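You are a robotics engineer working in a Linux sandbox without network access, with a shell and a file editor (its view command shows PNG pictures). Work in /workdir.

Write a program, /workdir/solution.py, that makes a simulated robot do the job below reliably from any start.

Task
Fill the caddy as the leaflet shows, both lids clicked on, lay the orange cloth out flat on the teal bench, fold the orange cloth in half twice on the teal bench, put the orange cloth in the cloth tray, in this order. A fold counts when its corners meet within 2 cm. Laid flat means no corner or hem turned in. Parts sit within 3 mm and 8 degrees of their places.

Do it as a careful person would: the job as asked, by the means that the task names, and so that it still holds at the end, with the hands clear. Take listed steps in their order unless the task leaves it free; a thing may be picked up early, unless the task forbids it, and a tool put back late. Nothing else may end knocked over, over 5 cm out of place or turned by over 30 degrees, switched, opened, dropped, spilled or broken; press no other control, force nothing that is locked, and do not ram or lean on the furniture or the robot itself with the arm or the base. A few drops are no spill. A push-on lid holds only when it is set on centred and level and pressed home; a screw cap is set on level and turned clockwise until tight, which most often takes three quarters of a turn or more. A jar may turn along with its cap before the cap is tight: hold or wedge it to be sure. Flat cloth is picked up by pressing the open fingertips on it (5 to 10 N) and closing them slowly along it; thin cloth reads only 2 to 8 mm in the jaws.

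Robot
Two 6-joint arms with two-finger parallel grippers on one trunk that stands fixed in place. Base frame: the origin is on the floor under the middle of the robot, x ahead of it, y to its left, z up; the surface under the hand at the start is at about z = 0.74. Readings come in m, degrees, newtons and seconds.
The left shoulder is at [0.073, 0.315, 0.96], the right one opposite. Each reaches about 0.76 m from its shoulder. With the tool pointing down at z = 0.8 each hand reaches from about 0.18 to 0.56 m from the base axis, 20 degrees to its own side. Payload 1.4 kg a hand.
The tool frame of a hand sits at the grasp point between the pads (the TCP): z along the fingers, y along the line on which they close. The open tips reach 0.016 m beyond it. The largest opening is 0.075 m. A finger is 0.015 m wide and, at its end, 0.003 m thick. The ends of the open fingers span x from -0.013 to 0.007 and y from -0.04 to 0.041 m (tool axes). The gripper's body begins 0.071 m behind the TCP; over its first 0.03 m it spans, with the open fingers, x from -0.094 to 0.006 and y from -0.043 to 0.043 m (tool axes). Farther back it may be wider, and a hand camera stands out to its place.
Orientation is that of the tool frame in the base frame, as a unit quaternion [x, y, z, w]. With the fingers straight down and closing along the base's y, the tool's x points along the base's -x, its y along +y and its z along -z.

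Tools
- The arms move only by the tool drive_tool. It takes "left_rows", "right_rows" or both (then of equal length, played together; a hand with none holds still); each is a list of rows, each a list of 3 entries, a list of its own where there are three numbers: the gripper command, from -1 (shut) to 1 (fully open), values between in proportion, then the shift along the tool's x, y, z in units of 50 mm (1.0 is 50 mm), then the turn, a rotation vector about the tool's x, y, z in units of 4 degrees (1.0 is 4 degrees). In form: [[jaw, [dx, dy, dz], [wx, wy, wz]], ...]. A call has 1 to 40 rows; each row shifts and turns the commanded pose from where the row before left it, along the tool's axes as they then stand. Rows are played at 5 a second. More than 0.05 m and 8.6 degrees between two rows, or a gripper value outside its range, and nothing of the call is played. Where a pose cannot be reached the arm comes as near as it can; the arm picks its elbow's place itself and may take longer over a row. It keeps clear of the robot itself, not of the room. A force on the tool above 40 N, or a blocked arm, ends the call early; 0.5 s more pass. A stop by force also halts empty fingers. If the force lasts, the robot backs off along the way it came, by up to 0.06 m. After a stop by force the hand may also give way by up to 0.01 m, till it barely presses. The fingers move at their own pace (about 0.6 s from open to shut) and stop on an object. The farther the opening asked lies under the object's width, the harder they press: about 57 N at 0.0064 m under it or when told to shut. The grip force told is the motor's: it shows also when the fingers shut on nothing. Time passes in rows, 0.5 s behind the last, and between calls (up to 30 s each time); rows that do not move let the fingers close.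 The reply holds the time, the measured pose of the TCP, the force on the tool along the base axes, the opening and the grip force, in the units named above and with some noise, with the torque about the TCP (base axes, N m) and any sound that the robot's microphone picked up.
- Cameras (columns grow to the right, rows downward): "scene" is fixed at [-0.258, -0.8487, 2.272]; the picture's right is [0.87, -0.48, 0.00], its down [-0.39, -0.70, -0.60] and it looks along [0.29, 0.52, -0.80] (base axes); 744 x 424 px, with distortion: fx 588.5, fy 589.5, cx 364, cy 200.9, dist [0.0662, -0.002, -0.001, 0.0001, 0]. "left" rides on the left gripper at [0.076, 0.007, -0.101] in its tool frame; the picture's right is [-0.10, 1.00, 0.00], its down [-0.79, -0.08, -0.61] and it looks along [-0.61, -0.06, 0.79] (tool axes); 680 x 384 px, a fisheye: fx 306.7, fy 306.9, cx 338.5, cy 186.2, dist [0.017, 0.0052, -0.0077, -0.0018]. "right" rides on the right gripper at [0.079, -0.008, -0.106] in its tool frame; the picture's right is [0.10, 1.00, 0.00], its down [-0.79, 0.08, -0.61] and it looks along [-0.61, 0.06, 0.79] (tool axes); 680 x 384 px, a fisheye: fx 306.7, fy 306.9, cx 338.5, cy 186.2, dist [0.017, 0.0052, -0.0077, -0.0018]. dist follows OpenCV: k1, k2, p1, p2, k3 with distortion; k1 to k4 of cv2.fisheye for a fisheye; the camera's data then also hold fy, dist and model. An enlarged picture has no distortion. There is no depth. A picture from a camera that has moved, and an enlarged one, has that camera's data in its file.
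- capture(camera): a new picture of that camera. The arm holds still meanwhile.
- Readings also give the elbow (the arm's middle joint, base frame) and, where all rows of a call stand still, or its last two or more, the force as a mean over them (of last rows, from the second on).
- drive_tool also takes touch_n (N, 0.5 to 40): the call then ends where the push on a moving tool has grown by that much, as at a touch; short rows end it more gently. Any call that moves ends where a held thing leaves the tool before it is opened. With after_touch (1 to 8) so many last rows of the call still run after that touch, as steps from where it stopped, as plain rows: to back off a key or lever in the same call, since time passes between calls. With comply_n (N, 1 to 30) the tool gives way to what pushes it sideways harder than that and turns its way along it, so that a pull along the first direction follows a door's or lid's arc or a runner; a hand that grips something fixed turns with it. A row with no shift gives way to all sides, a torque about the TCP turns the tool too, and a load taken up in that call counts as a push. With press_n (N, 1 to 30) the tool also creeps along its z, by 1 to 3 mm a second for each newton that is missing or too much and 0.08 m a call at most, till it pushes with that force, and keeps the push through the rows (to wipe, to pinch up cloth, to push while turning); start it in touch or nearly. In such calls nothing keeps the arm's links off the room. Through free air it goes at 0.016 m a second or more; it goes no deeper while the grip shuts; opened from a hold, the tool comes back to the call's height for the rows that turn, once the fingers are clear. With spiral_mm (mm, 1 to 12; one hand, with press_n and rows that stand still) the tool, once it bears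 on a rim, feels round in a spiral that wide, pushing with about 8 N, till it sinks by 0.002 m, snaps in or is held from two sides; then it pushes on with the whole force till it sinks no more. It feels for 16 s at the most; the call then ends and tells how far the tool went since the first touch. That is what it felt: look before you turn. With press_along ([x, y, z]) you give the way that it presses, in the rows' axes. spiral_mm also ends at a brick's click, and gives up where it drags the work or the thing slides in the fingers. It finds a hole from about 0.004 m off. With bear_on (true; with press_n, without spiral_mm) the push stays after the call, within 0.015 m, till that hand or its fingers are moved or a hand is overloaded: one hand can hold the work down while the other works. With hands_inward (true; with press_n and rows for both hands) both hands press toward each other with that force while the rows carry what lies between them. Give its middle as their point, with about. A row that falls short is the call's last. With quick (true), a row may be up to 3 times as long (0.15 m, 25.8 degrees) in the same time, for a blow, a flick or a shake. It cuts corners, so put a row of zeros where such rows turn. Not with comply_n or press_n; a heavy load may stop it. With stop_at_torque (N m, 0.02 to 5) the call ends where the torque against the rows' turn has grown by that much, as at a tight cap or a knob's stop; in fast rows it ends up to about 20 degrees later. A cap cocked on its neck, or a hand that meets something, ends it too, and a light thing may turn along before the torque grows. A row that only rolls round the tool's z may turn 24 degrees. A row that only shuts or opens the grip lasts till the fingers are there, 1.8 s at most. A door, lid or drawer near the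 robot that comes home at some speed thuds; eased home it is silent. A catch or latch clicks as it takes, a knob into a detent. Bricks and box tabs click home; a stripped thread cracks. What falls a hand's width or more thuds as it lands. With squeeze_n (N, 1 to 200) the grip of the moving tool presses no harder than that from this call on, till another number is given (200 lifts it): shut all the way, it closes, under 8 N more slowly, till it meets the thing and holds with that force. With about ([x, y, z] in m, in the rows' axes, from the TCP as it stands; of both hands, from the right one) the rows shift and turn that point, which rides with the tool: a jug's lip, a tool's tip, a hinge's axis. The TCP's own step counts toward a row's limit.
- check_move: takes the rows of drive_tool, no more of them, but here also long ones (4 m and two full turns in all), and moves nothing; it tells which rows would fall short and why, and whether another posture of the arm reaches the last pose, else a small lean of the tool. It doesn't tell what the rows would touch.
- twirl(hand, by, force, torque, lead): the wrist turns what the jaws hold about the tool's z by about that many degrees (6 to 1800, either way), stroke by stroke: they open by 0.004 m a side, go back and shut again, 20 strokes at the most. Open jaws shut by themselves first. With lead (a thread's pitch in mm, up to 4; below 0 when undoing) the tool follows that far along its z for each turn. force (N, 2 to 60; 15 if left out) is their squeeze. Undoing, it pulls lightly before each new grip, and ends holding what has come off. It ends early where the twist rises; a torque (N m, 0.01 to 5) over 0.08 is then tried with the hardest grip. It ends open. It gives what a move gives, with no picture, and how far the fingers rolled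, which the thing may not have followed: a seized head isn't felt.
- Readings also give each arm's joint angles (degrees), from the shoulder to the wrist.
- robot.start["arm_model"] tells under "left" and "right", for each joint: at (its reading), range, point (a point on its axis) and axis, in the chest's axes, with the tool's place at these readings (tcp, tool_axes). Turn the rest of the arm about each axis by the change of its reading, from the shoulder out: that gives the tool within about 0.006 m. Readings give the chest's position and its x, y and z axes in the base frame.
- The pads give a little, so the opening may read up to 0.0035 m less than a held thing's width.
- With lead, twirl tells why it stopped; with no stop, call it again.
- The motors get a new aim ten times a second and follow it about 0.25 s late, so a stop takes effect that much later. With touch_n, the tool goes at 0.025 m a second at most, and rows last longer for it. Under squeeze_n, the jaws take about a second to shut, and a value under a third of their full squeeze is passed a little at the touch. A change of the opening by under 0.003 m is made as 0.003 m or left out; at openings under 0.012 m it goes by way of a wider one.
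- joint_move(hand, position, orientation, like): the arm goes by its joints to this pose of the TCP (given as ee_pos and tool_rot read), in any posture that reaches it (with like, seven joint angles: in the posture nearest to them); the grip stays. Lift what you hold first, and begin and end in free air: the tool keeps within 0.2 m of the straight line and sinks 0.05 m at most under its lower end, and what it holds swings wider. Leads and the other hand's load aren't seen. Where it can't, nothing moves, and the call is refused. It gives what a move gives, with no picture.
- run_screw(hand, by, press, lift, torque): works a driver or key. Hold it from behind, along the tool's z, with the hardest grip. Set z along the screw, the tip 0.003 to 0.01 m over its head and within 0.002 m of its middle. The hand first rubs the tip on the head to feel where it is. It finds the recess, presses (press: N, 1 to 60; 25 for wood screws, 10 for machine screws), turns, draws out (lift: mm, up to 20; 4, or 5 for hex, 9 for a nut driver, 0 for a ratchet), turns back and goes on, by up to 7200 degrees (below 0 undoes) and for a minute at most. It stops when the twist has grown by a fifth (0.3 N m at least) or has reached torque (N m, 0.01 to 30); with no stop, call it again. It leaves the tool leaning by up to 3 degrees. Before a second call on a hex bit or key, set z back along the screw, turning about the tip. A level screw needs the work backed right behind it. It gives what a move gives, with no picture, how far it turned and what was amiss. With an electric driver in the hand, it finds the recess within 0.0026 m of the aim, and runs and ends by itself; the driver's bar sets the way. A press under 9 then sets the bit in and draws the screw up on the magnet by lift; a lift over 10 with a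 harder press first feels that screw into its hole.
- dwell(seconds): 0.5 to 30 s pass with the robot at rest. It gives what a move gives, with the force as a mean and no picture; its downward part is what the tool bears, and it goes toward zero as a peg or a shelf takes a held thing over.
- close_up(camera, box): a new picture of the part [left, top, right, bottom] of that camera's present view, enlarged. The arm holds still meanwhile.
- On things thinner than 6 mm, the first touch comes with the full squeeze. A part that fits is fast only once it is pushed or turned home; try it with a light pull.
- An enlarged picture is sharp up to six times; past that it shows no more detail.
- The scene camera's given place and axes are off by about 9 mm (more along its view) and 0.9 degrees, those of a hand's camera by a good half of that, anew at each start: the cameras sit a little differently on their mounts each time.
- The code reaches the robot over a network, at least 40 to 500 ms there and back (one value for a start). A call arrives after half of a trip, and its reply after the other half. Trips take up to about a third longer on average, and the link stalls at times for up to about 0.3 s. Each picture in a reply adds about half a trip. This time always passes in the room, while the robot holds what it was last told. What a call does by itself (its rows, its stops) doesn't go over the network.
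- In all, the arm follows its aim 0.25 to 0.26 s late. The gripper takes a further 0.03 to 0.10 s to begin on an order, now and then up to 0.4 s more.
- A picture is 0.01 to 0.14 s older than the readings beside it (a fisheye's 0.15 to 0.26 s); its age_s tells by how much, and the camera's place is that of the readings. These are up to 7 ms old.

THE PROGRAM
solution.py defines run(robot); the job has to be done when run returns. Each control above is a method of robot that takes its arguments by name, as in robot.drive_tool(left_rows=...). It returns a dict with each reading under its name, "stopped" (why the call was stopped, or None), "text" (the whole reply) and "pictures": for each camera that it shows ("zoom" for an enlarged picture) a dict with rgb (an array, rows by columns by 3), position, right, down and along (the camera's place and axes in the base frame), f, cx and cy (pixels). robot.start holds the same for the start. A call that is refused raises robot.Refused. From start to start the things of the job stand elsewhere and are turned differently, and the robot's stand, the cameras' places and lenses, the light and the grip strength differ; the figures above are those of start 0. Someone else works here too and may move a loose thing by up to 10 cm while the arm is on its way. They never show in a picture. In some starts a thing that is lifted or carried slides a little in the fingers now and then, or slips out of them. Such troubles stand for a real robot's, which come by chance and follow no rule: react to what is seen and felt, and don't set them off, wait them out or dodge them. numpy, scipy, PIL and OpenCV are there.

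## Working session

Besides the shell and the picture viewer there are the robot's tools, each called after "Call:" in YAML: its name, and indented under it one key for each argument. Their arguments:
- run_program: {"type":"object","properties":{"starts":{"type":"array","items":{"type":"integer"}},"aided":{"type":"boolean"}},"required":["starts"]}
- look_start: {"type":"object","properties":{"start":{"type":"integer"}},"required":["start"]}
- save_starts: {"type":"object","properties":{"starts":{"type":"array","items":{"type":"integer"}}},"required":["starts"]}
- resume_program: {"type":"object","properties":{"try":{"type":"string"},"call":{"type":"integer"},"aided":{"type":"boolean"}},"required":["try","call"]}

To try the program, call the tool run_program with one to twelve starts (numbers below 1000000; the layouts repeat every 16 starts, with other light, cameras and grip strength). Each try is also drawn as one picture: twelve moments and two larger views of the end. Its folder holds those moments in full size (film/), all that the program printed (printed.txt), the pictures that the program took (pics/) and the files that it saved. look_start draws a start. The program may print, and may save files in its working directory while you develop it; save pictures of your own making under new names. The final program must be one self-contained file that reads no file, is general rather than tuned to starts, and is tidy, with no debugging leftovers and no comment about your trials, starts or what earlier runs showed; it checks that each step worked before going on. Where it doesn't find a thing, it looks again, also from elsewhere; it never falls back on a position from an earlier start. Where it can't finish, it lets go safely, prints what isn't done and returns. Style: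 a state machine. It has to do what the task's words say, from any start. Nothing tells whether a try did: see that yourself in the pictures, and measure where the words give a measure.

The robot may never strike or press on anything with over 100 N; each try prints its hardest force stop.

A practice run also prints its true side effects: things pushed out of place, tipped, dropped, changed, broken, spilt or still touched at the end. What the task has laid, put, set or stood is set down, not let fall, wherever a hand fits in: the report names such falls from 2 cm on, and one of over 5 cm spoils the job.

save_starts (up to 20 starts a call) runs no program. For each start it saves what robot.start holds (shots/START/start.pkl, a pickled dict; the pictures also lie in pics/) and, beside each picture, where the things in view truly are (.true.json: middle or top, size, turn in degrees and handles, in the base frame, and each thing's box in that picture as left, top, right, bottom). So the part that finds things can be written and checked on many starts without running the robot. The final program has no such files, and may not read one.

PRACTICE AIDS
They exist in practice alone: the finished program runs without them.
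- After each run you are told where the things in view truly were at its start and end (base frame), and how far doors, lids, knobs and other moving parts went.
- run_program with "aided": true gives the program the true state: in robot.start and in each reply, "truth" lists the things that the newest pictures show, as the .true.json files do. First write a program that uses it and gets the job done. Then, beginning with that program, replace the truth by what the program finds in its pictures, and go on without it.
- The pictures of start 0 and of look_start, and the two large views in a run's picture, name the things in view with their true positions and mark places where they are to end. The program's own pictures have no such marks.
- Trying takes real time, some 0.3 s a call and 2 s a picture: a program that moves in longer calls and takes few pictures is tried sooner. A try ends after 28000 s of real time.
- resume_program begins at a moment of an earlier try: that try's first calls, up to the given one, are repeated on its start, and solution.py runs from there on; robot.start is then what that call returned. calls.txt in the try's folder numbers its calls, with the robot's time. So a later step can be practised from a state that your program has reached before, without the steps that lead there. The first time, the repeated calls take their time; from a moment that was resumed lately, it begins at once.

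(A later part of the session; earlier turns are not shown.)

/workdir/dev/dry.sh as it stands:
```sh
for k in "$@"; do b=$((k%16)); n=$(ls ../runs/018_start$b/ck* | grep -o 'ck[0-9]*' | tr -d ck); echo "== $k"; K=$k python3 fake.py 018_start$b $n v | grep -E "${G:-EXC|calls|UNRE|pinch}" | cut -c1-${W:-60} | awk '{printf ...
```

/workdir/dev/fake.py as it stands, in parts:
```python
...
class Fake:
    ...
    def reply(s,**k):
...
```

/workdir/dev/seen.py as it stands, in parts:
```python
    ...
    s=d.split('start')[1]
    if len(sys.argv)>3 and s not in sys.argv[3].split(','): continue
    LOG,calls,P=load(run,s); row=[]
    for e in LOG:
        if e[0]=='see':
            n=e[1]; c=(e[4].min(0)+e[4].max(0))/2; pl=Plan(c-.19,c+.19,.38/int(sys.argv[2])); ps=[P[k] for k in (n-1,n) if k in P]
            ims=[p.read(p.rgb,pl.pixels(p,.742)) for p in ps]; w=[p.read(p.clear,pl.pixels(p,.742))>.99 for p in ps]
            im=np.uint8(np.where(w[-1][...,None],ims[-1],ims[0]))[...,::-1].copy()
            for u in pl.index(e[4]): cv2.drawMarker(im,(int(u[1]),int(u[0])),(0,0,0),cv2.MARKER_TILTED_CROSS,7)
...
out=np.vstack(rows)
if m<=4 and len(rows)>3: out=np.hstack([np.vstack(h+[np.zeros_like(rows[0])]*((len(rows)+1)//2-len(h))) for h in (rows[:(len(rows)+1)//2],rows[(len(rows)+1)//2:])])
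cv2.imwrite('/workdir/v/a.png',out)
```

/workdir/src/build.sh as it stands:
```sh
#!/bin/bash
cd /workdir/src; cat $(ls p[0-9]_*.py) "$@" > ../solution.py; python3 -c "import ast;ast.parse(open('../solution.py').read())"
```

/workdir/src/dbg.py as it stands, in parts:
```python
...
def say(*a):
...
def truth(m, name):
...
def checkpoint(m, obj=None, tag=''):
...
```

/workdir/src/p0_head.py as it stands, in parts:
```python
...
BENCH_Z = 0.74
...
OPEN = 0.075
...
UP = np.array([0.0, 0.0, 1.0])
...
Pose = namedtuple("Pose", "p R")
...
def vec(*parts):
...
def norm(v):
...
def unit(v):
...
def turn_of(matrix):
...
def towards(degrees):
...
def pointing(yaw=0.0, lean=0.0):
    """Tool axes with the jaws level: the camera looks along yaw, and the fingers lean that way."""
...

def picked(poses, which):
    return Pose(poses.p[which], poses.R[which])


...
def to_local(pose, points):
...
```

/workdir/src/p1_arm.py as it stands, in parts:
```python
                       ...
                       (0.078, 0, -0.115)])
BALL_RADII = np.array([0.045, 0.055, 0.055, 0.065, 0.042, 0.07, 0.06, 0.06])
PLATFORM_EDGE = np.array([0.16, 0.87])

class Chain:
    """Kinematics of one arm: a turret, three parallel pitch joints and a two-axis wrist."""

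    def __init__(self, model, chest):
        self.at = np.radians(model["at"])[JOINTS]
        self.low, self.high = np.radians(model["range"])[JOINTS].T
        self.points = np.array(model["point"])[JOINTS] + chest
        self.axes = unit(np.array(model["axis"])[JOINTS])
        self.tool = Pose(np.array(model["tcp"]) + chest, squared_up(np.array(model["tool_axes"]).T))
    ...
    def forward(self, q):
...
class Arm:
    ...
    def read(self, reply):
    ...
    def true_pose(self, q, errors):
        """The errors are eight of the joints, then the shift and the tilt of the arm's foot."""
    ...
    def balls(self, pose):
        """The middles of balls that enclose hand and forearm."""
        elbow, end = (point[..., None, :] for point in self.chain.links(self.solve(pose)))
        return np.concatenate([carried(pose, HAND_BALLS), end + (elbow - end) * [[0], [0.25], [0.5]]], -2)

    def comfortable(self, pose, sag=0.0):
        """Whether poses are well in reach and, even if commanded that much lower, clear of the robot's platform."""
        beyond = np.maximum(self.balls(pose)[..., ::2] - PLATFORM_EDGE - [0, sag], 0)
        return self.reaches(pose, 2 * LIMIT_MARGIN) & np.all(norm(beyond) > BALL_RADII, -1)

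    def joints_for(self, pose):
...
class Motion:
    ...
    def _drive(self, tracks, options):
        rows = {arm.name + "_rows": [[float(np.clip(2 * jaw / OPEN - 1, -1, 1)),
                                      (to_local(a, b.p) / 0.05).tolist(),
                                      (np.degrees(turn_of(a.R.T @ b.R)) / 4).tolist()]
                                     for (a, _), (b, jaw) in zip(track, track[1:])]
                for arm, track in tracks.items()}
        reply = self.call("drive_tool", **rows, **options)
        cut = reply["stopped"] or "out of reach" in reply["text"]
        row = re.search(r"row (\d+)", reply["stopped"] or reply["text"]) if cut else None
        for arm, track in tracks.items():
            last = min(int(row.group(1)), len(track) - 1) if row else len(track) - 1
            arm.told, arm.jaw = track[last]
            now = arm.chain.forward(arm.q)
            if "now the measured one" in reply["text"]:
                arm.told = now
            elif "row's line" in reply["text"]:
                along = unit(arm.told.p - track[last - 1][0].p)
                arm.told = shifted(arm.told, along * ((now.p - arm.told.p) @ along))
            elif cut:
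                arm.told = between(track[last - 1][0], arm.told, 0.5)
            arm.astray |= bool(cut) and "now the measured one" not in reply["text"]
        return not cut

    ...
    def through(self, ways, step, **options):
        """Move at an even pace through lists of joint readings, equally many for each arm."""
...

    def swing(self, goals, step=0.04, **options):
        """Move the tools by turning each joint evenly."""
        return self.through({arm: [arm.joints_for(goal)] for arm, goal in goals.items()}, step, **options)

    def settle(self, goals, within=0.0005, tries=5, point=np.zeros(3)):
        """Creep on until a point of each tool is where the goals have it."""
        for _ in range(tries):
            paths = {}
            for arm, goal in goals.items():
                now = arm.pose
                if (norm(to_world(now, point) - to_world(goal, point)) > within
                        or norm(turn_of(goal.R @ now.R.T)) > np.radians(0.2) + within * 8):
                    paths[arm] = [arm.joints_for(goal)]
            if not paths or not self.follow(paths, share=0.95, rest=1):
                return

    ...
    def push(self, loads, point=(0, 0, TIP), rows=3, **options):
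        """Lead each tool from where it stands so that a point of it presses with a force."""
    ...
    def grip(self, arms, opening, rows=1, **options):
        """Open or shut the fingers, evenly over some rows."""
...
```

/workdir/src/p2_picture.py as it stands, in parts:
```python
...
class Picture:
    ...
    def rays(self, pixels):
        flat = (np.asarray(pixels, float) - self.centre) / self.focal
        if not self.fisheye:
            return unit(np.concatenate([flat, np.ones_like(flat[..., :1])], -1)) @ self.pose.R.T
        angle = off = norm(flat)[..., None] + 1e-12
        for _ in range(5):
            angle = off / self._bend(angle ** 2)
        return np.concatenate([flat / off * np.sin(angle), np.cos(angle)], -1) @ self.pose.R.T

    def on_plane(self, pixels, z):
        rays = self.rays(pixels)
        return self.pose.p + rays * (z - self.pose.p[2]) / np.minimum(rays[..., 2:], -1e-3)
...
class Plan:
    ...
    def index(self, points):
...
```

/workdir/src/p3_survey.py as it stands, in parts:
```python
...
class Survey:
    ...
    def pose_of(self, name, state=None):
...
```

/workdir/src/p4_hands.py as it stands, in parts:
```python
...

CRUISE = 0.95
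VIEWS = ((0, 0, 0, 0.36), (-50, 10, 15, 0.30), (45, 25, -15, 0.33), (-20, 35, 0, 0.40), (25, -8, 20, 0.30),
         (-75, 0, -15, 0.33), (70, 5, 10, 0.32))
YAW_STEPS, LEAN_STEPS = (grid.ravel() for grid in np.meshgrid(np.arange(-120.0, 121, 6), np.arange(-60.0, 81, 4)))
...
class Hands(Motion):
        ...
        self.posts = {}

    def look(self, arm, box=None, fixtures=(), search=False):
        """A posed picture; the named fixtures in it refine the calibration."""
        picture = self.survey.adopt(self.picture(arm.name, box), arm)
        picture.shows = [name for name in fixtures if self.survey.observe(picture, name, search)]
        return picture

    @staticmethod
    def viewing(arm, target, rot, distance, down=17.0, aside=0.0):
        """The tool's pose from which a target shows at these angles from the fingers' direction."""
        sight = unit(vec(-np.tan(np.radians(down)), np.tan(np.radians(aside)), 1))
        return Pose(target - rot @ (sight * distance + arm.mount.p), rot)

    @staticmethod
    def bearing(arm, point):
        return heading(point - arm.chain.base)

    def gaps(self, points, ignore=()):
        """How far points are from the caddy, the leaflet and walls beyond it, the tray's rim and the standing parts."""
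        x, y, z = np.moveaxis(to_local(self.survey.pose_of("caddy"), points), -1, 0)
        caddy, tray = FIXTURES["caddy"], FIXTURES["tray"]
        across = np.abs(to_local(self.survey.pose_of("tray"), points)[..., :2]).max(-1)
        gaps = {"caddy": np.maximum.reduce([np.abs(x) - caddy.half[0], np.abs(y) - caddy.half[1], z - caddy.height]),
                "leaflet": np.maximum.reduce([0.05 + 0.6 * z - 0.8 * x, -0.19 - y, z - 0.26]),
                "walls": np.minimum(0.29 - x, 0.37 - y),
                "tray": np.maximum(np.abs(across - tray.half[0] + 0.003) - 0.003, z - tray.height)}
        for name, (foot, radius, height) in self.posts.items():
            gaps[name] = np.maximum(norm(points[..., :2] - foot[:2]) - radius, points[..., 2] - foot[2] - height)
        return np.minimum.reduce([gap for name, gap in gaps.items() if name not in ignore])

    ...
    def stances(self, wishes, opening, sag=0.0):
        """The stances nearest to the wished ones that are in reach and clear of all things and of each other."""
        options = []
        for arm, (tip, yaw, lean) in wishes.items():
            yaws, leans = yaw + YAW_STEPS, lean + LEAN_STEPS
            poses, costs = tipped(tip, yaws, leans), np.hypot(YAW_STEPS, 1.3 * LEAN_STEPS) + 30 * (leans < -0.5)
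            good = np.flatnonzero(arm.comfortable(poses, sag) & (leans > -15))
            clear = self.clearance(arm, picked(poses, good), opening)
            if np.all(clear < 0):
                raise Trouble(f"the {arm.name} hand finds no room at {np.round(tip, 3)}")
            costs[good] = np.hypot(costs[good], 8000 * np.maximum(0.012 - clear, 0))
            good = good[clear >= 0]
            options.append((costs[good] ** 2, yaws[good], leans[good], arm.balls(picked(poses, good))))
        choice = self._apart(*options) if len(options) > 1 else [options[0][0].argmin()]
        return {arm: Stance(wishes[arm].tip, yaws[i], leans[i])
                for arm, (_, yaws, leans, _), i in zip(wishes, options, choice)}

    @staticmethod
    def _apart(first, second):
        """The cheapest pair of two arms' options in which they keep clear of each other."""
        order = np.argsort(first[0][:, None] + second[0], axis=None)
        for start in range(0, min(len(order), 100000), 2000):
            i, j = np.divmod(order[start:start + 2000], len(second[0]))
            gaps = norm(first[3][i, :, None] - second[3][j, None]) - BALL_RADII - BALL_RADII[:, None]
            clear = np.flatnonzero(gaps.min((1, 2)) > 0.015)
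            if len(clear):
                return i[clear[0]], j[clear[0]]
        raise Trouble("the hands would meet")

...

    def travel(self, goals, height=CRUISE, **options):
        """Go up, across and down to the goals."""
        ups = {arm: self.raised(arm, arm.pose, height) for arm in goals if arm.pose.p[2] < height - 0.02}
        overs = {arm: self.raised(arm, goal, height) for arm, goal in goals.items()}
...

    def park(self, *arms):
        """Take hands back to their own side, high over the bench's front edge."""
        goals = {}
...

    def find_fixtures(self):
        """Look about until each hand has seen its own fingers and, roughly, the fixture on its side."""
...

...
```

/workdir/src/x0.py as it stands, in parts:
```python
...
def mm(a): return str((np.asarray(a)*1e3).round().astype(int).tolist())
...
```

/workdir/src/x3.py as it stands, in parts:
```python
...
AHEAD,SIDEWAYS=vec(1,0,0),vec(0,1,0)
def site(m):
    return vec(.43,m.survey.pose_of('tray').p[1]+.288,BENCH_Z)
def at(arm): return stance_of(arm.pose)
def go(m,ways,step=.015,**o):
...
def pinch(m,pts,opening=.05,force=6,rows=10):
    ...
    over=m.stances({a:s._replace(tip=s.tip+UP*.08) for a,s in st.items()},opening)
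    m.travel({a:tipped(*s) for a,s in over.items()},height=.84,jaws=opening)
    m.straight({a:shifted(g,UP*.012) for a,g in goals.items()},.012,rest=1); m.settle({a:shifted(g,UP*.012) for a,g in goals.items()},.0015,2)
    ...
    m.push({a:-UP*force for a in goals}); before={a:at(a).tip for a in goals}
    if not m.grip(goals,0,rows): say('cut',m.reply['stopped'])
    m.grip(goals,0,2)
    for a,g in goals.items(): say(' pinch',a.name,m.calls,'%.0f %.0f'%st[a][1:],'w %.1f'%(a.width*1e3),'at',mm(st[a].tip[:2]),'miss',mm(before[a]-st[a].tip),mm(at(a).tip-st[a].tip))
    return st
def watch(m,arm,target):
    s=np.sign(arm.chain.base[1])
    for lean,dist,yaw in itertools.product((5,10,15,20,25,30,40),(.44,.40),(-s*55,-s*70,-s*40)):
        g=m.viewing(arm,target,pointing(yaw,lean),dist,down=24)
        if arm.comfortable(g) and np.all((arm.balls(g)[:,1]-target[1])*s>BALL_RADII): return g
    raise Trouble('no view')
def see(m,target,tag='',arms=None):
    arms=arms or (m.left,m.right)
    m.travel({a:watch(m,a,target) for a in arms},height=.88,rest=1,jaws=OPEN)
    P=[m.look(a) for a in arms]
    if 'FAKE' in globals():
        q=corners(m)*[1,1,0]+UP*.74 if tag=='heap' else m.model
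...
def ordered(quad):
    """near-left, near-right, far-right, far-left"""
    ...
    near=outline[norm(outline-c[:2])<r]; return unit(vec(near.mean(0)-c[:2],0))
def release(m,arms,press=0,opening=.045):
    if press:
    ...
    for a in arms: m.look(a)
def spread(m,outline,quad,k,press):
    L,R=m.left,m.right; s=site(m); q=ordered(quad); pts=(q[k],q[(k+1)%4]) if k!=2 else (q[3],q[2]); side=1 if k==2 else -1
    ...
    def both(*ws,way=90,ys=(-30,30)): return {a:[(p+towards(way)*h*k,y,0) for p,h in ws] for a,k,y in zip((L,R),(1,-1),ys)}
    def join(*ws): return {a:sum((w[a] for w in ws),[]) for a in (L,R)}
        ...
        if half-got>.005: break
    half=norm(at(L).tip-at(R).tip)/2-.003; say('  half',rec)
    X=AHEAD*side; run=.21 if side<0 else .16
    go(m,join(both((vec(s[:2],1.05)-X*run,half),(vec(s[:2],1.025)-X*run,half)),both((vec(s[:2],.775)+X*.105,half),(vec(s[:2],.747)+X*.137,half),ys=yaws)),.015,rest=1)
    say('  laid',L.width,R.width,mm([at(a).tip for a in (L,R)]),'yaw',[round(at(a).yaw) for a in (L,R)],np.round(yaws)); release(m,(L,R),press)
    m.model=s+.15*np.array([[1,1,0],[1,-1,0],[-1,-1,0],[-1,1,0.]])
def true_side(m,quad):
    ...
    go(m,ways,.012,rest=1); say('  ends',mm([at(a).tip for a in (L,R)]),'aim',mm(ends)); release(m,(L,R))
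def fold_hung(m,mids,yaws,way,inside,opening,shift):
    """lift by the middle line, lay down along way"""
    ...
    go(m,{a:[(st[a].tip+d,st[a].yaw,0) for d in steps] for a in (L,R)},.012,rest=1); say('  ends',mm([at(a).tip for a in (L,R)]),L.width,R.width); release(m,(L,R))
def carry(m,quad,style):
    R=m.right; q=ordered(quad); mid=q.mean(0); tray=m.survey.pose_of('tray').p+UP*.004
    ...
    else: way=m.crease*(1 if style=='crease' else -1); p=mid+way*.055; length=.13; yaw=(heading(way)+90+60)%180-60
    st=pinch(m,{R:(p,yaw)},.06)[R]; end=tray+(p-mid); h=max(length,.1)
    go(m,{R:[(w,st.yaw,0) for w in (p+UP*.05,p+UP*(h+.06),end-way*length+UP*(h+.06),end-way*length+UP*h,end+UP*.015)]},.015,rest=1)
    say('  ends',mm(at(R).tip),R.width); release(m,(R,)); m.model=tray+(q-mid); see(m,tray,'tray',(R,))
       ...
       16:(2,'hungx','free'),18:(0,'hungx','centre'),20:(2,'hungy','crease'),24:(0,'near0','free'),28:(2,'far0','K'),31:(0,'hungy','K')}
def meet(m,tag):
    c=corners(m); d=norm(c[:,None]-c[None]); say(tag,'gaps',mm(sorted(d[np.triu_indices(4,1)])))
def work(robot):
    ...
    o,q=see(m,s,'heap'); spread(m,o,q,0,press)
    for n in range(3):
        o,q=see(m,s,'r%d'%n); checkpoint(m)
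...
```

View /workdir/v/a.png

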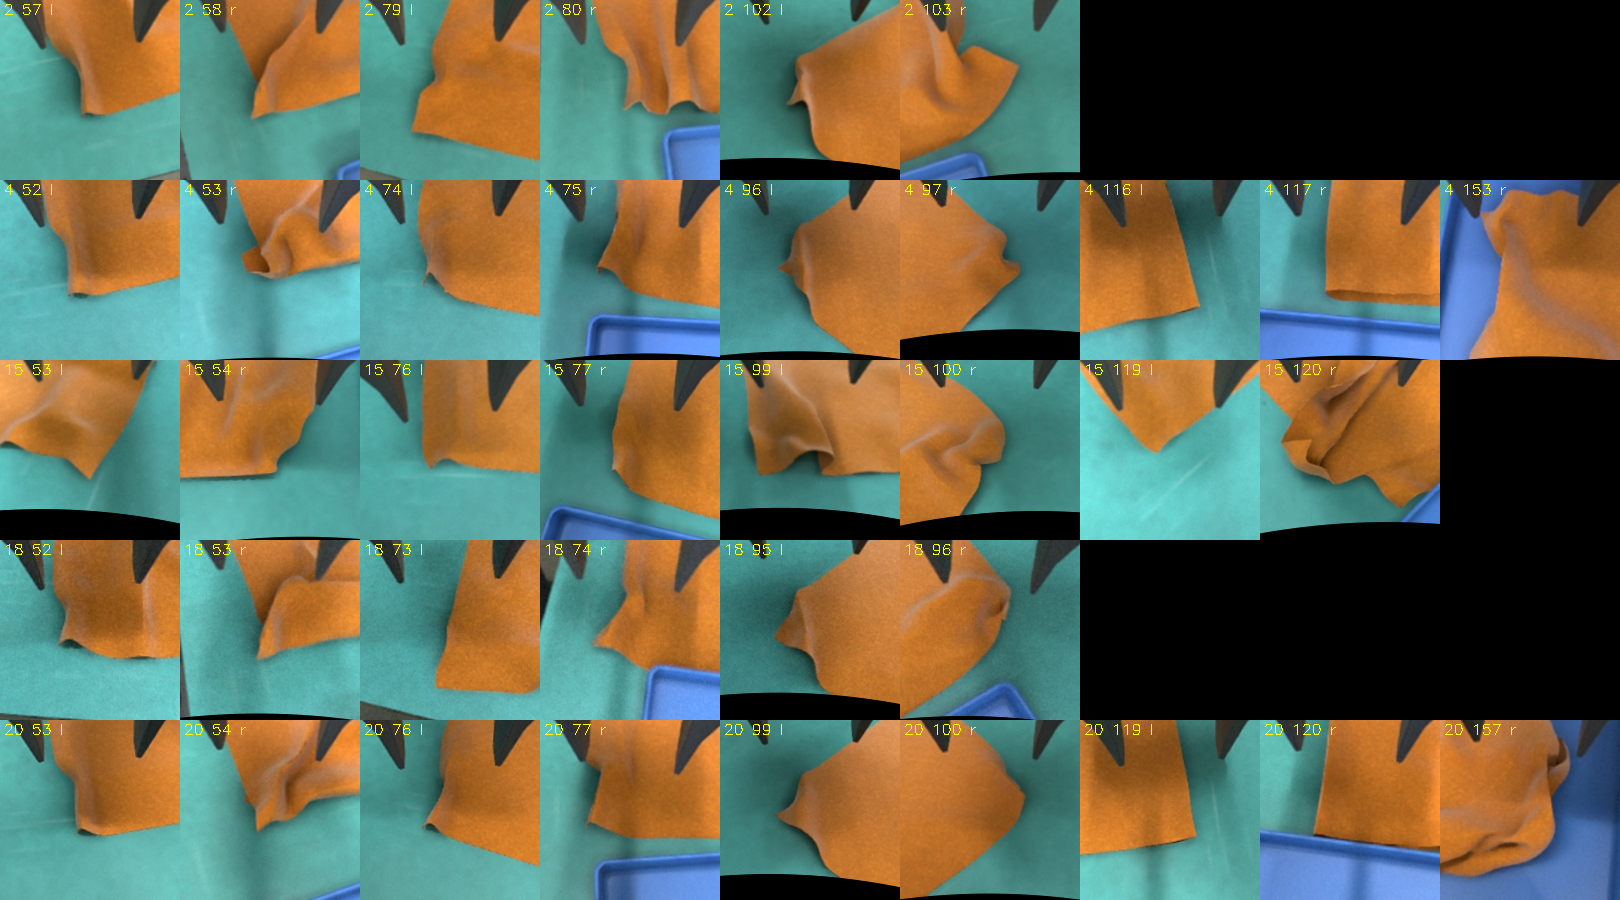

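```bash
cd /workdir/src; python3 - <<'E'
s=open('p1_arm.py').read()
s=s.replace("BALL_RADII = np.array([0.045, 0.055, 0.055, 0.065, 0.042, 0.07, 0.06, 0.06])","BALL_RADII = np.array([0.045, 0.058, 0.058, 0.065, 0.048, 0.075, 0.068, 0.068, 0.068])")
s=s.replace("[[0], [0.25], [0.5]]","[[0], [0.25], [0.5], [0.8]]")
s=s.replace("(to_local(a, b.p) / 0.05).tolist()","(to_local(a, b.p) / 0.05).round(7).tolist()").replace("(np.degrees(turn_of(a.R.T @ b.R)) / 4).tolist()","(np.degrees(turn_of(a.R.T @ b.R)) / 4).round(7).tolist()")
s=s.replace("np.all(norm(beyond) > BALL_RADII, -1)","np.all(norm(beyond) > BALL_RADII - 0.005, -1)")
a=s.index("    def swing("); b=s.index("    def settle(")
s=s[:a]+s[b:]
s=s.replace('''class Chain:''','''def apart(first, second):
    """The gap between two arms, given the middles of their balls."""
    return (norm(first[..., None, :] - second[..., None, :, :]) - BALL_RADII - BALL_RADII[:, None]).min((-1, -2))


class Chain:''')
open('p1_arm.py','w').write(s)
s=open('p0_head.py').read()
s=s.replace('''def picked(''','''def stacked(poses):
    return Pose(*map(np.array, zip(*poses)))


def picked(''')
open('p0_head.py','w').write(s)
s=open('p4_hands.py').read()
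s=s.replace('''            gaps = norm(first[3][i, :, None] - second[3][j, None]) - BALL_RADII - BALL_RADII[:, None]
            clear = np.flatnonzero(gaps.min((1, 2)) > 0.015)
''','''            clear = np.flatnonzero(apart(first[3][i], second[3][j]) > ARM_GAP)
''').replace("self._apart(","self._pair(").replace("def _apart(","def _pair(").replace("CRUISE = 0.95\n","CRUISE = 0.95\nARM_GAP = 0.015\n")
s=s.replace('''    def travel(self''','''    def swing(self, goals, detour=True, **options):
        """Turn each joint evenly, both arms together or one first, so that they keep clear of each other."""
        ways = {arm: np.linspace(arm.q, arm.joints_for(goals[arm]) if arm in goals else arm.q, 11) for arm in self.own}
        left, right = (arm.balls(stacked([arm.true_pose(q, arm.errors) for q in way])) for arm, way in ways.items())
        gaps, even = apart(left[:, None], right), np.arange(11)
        early, late = np.minimum(np.arange(21), 10), np.maximum(np.arange(21) - 10, 0)
        timing = max(((even, even), (early, late), (late, early)), key=lambda t: min(gaps[t][1:-1].min(), 2 * ARM_GAP))
        if detour and gaps[timing].min() < min(gaps[0, 0], ARM_GAP) - 0.008:
            homes = {arm: self.home(arm) for arm in self.own}
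            return self.swing(homes, False) and self.swing(goals, False, **options)
        return self.through({arm: ways[arm][steps[1:]] for arm, steps in zip(ways, timing) if arm in goals}, 0.04,
                            **options)

    def travel(self''')
a=s.index("    def park("); b=s.index("    def find_fixtures(")
s=s[:a]+'''    @staticmethod
    def home(arm):
        """A pose on the hand's own side, high over the bench's front edge."""
        yaw = np.sign(arm.chain.base[1]) * 25
        return Pose(vec(arm.chain.base[:2], 1.0) + towards(yaw) * 0.24, pointing(yaw))

    def park(self, *arms):
        self.travel({arm: self.home(arm) for arm in arms}, jaws=OPEN)

'''+s[b:]
open('p4_hands.py','w').write(s)

s=open('x3.py').read()
s=s.replace("return vec(.43,m.survey.pose_of('tray').p[1]+.288,BENCH_Z)","X=m.survey.pose_of('caddy').p[0]; return vec(np.clip(X-.09,.40,.43),m.survey.pose_of('tray').p[1]+(.31 if X>.51 else .30 if X>.46 else .29),BENCH_Z)")
s=s.replace("""    if not m.grip(goals,0,rows): say('cut',m.reply['stopped'])
    m.grip(goals,0,2)
""","""    for _ in range(5):
        if m.grip(goals,0,int(max(a.jaw for a in goals)/.005)+1) and m.grip(goals,0,2): break
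        say('  cut',m.reply['stopped'][:34],[round(norm(a.told.p-a.chain.forward(a.q).p),3) for a in goals])
        lost=[a for a in goals if a.name in (m.reply['stopped'] or '')]
        if lost: m.push({a:-UP*force for a in lost})
""")
s=s.replace("height=.84,jaws=opening","height=.86,jaws=opening")
a=s.index("def release("); b=s.index("def spread(")
s=s[:a]+'''def release(m,arms,outs=None,opening=.045):
    if outs:
        m.grip(arms,.014,3); go(m,{a:[(vec((at(a).tip+o*.01)[:2],.7425),*at(a)[1:]),(vec((at(a).tip+o*.035)[:2],.7425),*at(a)[1:])] for a,o in zip(arms,outs)},.006)
    else: m.grip(arms,opening,4)
    go(m,{a:[(at(a).tip+UP*.07,*at(a)[1:])] for a in arms},rest=1,jaws=opening)
    for a in arms: m.look(a)
'''+s[b:]
s=s.replace("half=norm(at(L).tip-at(R).tip)/2-.003","half=norm(at(L).tip-at(R).tip)/2")
a=s.index("    go(m,join(both((vec(s[:2],1.05)"); b=s.index("    m.model=s+.15")
s=s[:a]+'''    low=.765 if press==1 else .747
    go(m,join(both((vec(s[:2],1.05)-X*run,half),(vec(s[:2],1.02)-X*(run-.03),half)),both((vec(s[:2],.785)+X*.075,half),(vec(s[:2],low+.008)+X*.11,half),(vec(s[:2],low)+X*.137,half),ys=yaws)),.015,rest=1)
    say('  laid',L.width,R.width,mm([at(a).tip for a in (L,R)]),'yaw',[round(at(a).yaw) for a in (L,R)],np.round(yaws)); release(m,(L,R),[unit(X+SIDEWAYS),unit(X-SIDEWAYS)] if press==2 else None)
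'''+s[b:]
a=s.index("def fold_hung("); b=s.index("def carry(")
s=s[:a]+'''def fold_hung(m,pts,end,way,opening,drag=.11):
    """lift by the middle line, lay down along way so that the line's middle ends at end"""
    st=pinch(m,pts,opening); mid=np.mean([s.tip for s in st.values()],0); end=vec(end[:2],BENCH_Z); go0=end-way*(.15+drag)
    steps=[mid+UP*.05,mid+UP*.17,go0+UP*.17,go0+way*.04+UP*.14,go0+way*.10+UP*.115,end-way*.04+UP*.025,end+UP*.01]
    go(m,{a:[(d+st[a].tip-mid,pts[a][1],0) for d in steps] for a in st},.012,rest=1); say('  ends',mm([at(a).tip for a in st]),[(a.width,round(at(a).yaw),round(at(a).lean)) for a in st]); release(m,list(st))
'''+s[b:]
a=s.index("PLANS="); b=s.index("def meet(")
s=s[:a]+'''PLANS={0:(0,'A','crease'),2:(1,'A','K'),4:(2,'A','free'),8:(0,'B','centre'),12:(1,'A','centre'),15:(2,'C','crease'),
       16:(2,'B','free'),18:(0,'C','centre'),20:(1,'B','crease'),24:(1,'C','free'),28:(2,'B','K'),31:(0,'A','crease')}
'''+s[b:]
a=s.index("    for n in range(3):")
s=s[:a]+'''    for n in range(4):
        o,q=see(m,s,'r%d'%n); checkpoint(m)
        if truth(m,'orange cloth')['lies_open']>=.94 and n or n==3 or 'FAKE' in globals() and n==2: break
        spread(m,o,q,true_side(m,q) if 'FAKE' not in globals() else (3,2)[n],press)
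    if truth(m,'orange cloth')['lies_open']<.88 and 'FAKE' not in globals(): return
    a,b,c,d=ordered(q); Y=SIDEWAYS; X=AHEAD; L,R=m.left,m.right
    def rect(p,hx,hy): m.model=p+np.array([[1,1,0],[1,-1,0],[-1,-1,0],[-1,1,0.]])*[hx,hy,0]
    def two(p,q,yaws,inside): v=unit(p-q); return {L:(p-v*inside,yaws[0]),R:(q+v*inside,yaws[1])}
    if style=='A':
        k=1 if s[1]>0 else -1
        fold_hung(m,two(*[(c+d)/2,(a+b)/2][::k],(0,0),.015),s-Y*k*.11,-Y*k,.05); rect(s-Y*k*.035,.15,.075)
    else: fold_hung(m,two((a+d)/2,(b+c)/2,(-90,90),.015),vec(.30,s[1],0),-X,.05); rect(vec(.375,s[1:]),.075,.15)
    o,q=see(m,s,'fold1'); meet(m,'fold1'); checkpoint(m); a,b,c,d=ordered(q); mid=q.mean(0)
    if style=='A': fold_hung(m,two((a+d)/2,(b+c)/2,(-90,90),.018),vec(.30,mid[1],0),-X,.065); m.crease=-X; rect(vec(.375,mid[1:]),.075,.075)
    else:
        end=vec(mid[0],s[1]-.12,BENCH_Z); m.crease=-Y; rect(end+Y*.075,.075,.075)
        if style=='B': m.park(L); fold_hung(m,{R:(mid,0)},end,-Y,.07)
        else: fold_hung(m,two((a+b)/2,(c+d)/2,(-90,90),.014),end,-Y,.055)
    o,q=see(m,s,'fold2'); meet(m,'fold2'); checkpoint(m)
    carry(m,q,how); meet(m,'tray')
'''
s=s.replace("st=pinch(m,{R:(p,yaw)},.06)[R]","st=pinch(m,{R:(p,yaw)},.07)[R]").replace("end-way*length+UP*(h+.06),end-way*length+UP*h,end+UP*.015","end-way*length*1.3+UP*(h+.05),end-way*length*1.1+UP*h,end+UP*.02,end+way*.02+UP*.015")
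s=s.replace("""    P=[m.look(a) for a in arms]
""","""    P=[m.look(a) for a in arms]; m.grip(arms,0.,1); P+=[m.look(a) for a in arms]
""")
open('x3.py','w').write(s)
s=open('../dev/seen.py').read()
s=s.replace("ps=[P[k] for k in (n-1,n) if k in P]","ps=[P[k] for k in range(n-4,n+1) if k in P and P[k].tool.p[2]>.88]")
s=s.replace("im=np.uint8(np.where(w[-1][...,None],ims[-1],ims[0]))[...,::-1].copy()","im=ims[0]\n            for i,v in zip(ims[1:],w[1:]): im=np.where(v[...,None],i,im)\n            im=np.uint8(im)[...,::-1].copy()")
s=s.replace("if e[0]=='see':","if e[0]=='see' and (len(sys.argv)<5 or e[2] not in sys.argv[4].split(',')):").replace("and s not in sys.argv[3]","and sys.argv[3]!='all' and s not in sys.argv[3]").replace("if m<=4 and","if m<=5 and")
open('../dev/seen.py','w').write(s)
E
./build.sh dbg.py x0.py x3.py; cd ../dev; G="EXC|calls|UNRE|ends" W=90 bash dry.sh 0 12 15 18 28 | cut -c1-400
```

```text
== 0
calls 137 t 303 |   ends [[535, -108, 750], [265, -108, 750]] [(0.002, -36, 36), (0.002, -42, 0)] |   ends [[300, 24, 750], [300, -90, 750]] [(0.002, -90, 36), (0.002, 90, 32)] |   ends [315, -298, 759] 0.0020 | 
== 12
EXC Trouble('no view') | calls 130 t 288 |   ends [[295, 17, 750], [565, 17, 750]] [(0.002, -30, 16), (0.002, 24, 28)] |   ends [[300, -1, 750], [300, -115, 750]] [(0.002, -90, 32), (0.002, 90, 36)] |   ends [442, -403, 759] 0.0020 | EXC Trouble('no view') [('work', 1287), ('carry', 1260), ('see', 1188), ('watch', 1185)] | 
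== 15
EXC Trouble('the left hand finds no room at [0.562 0.17  0.742]') | calls 69 t 171 | EXC Trouble('the left hand finds no room at [0.562 0.17  0.742]') [('work', 1271), ('sprea | 
== 18
calls 136 t 300 |   ends [[300, 91, 750], [300, -179, 750]] [(0.002, -90, 0), (0.002, 90, 0)] |   ends [[314, -164, 750], [436, -164, 750]] [(0.002, -42, 48), (0.002, 42, 0)] |   ends [445, -354, 759] 0.0020 | 
== 28
EXC Trouble('the left hand finds no room at [0.592 0.074 0.742]') | calls 66 t 160 | EXC Trouble('the left hand finds no room at [0.592 0.074 0.742]') [('work', 1271), ('sprea | 
```

```bash
cd /workdir/src; sed -i 's/-0.19 - y, z - 0.26/-0.16 - y, z - 0.26/' p4_hands.py; python3 - <<'E'
s=open('x3.py').read()
s=s.replace("def watch(m,arm,target):","def watch(m,arm,target,alone):").replace("and np.all((arm.balls(g)[:,1]-target[1])*s>BALL_RADII)","and (alone or np.all((arm.balls(g)[:,1]-target[1])*s>BALL_RADII))").replace("watch(m,a,target)","watch(m,a,target,len(arms)==1)").replace("(-s*55,-s*70,-s*40))","(-s*55,-s*70,-s*40,-s*20,0))")
open('x3.py','w').write(s)
E
./build.sh dbg.py x0.py x3.py; cd ../dev; G="EXC|calls|UNRE" W=90 bash dry.sh 12 15 28 16 24 | cut -c1-400
```

```text
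== 12
calls 136 t 295 | 
== 15
calls 141 t 331 | 
== 28
calls 137 t 308 | 
== 16
calls 138 t 303 | 
== 24
calls 136 t 302 | 
```

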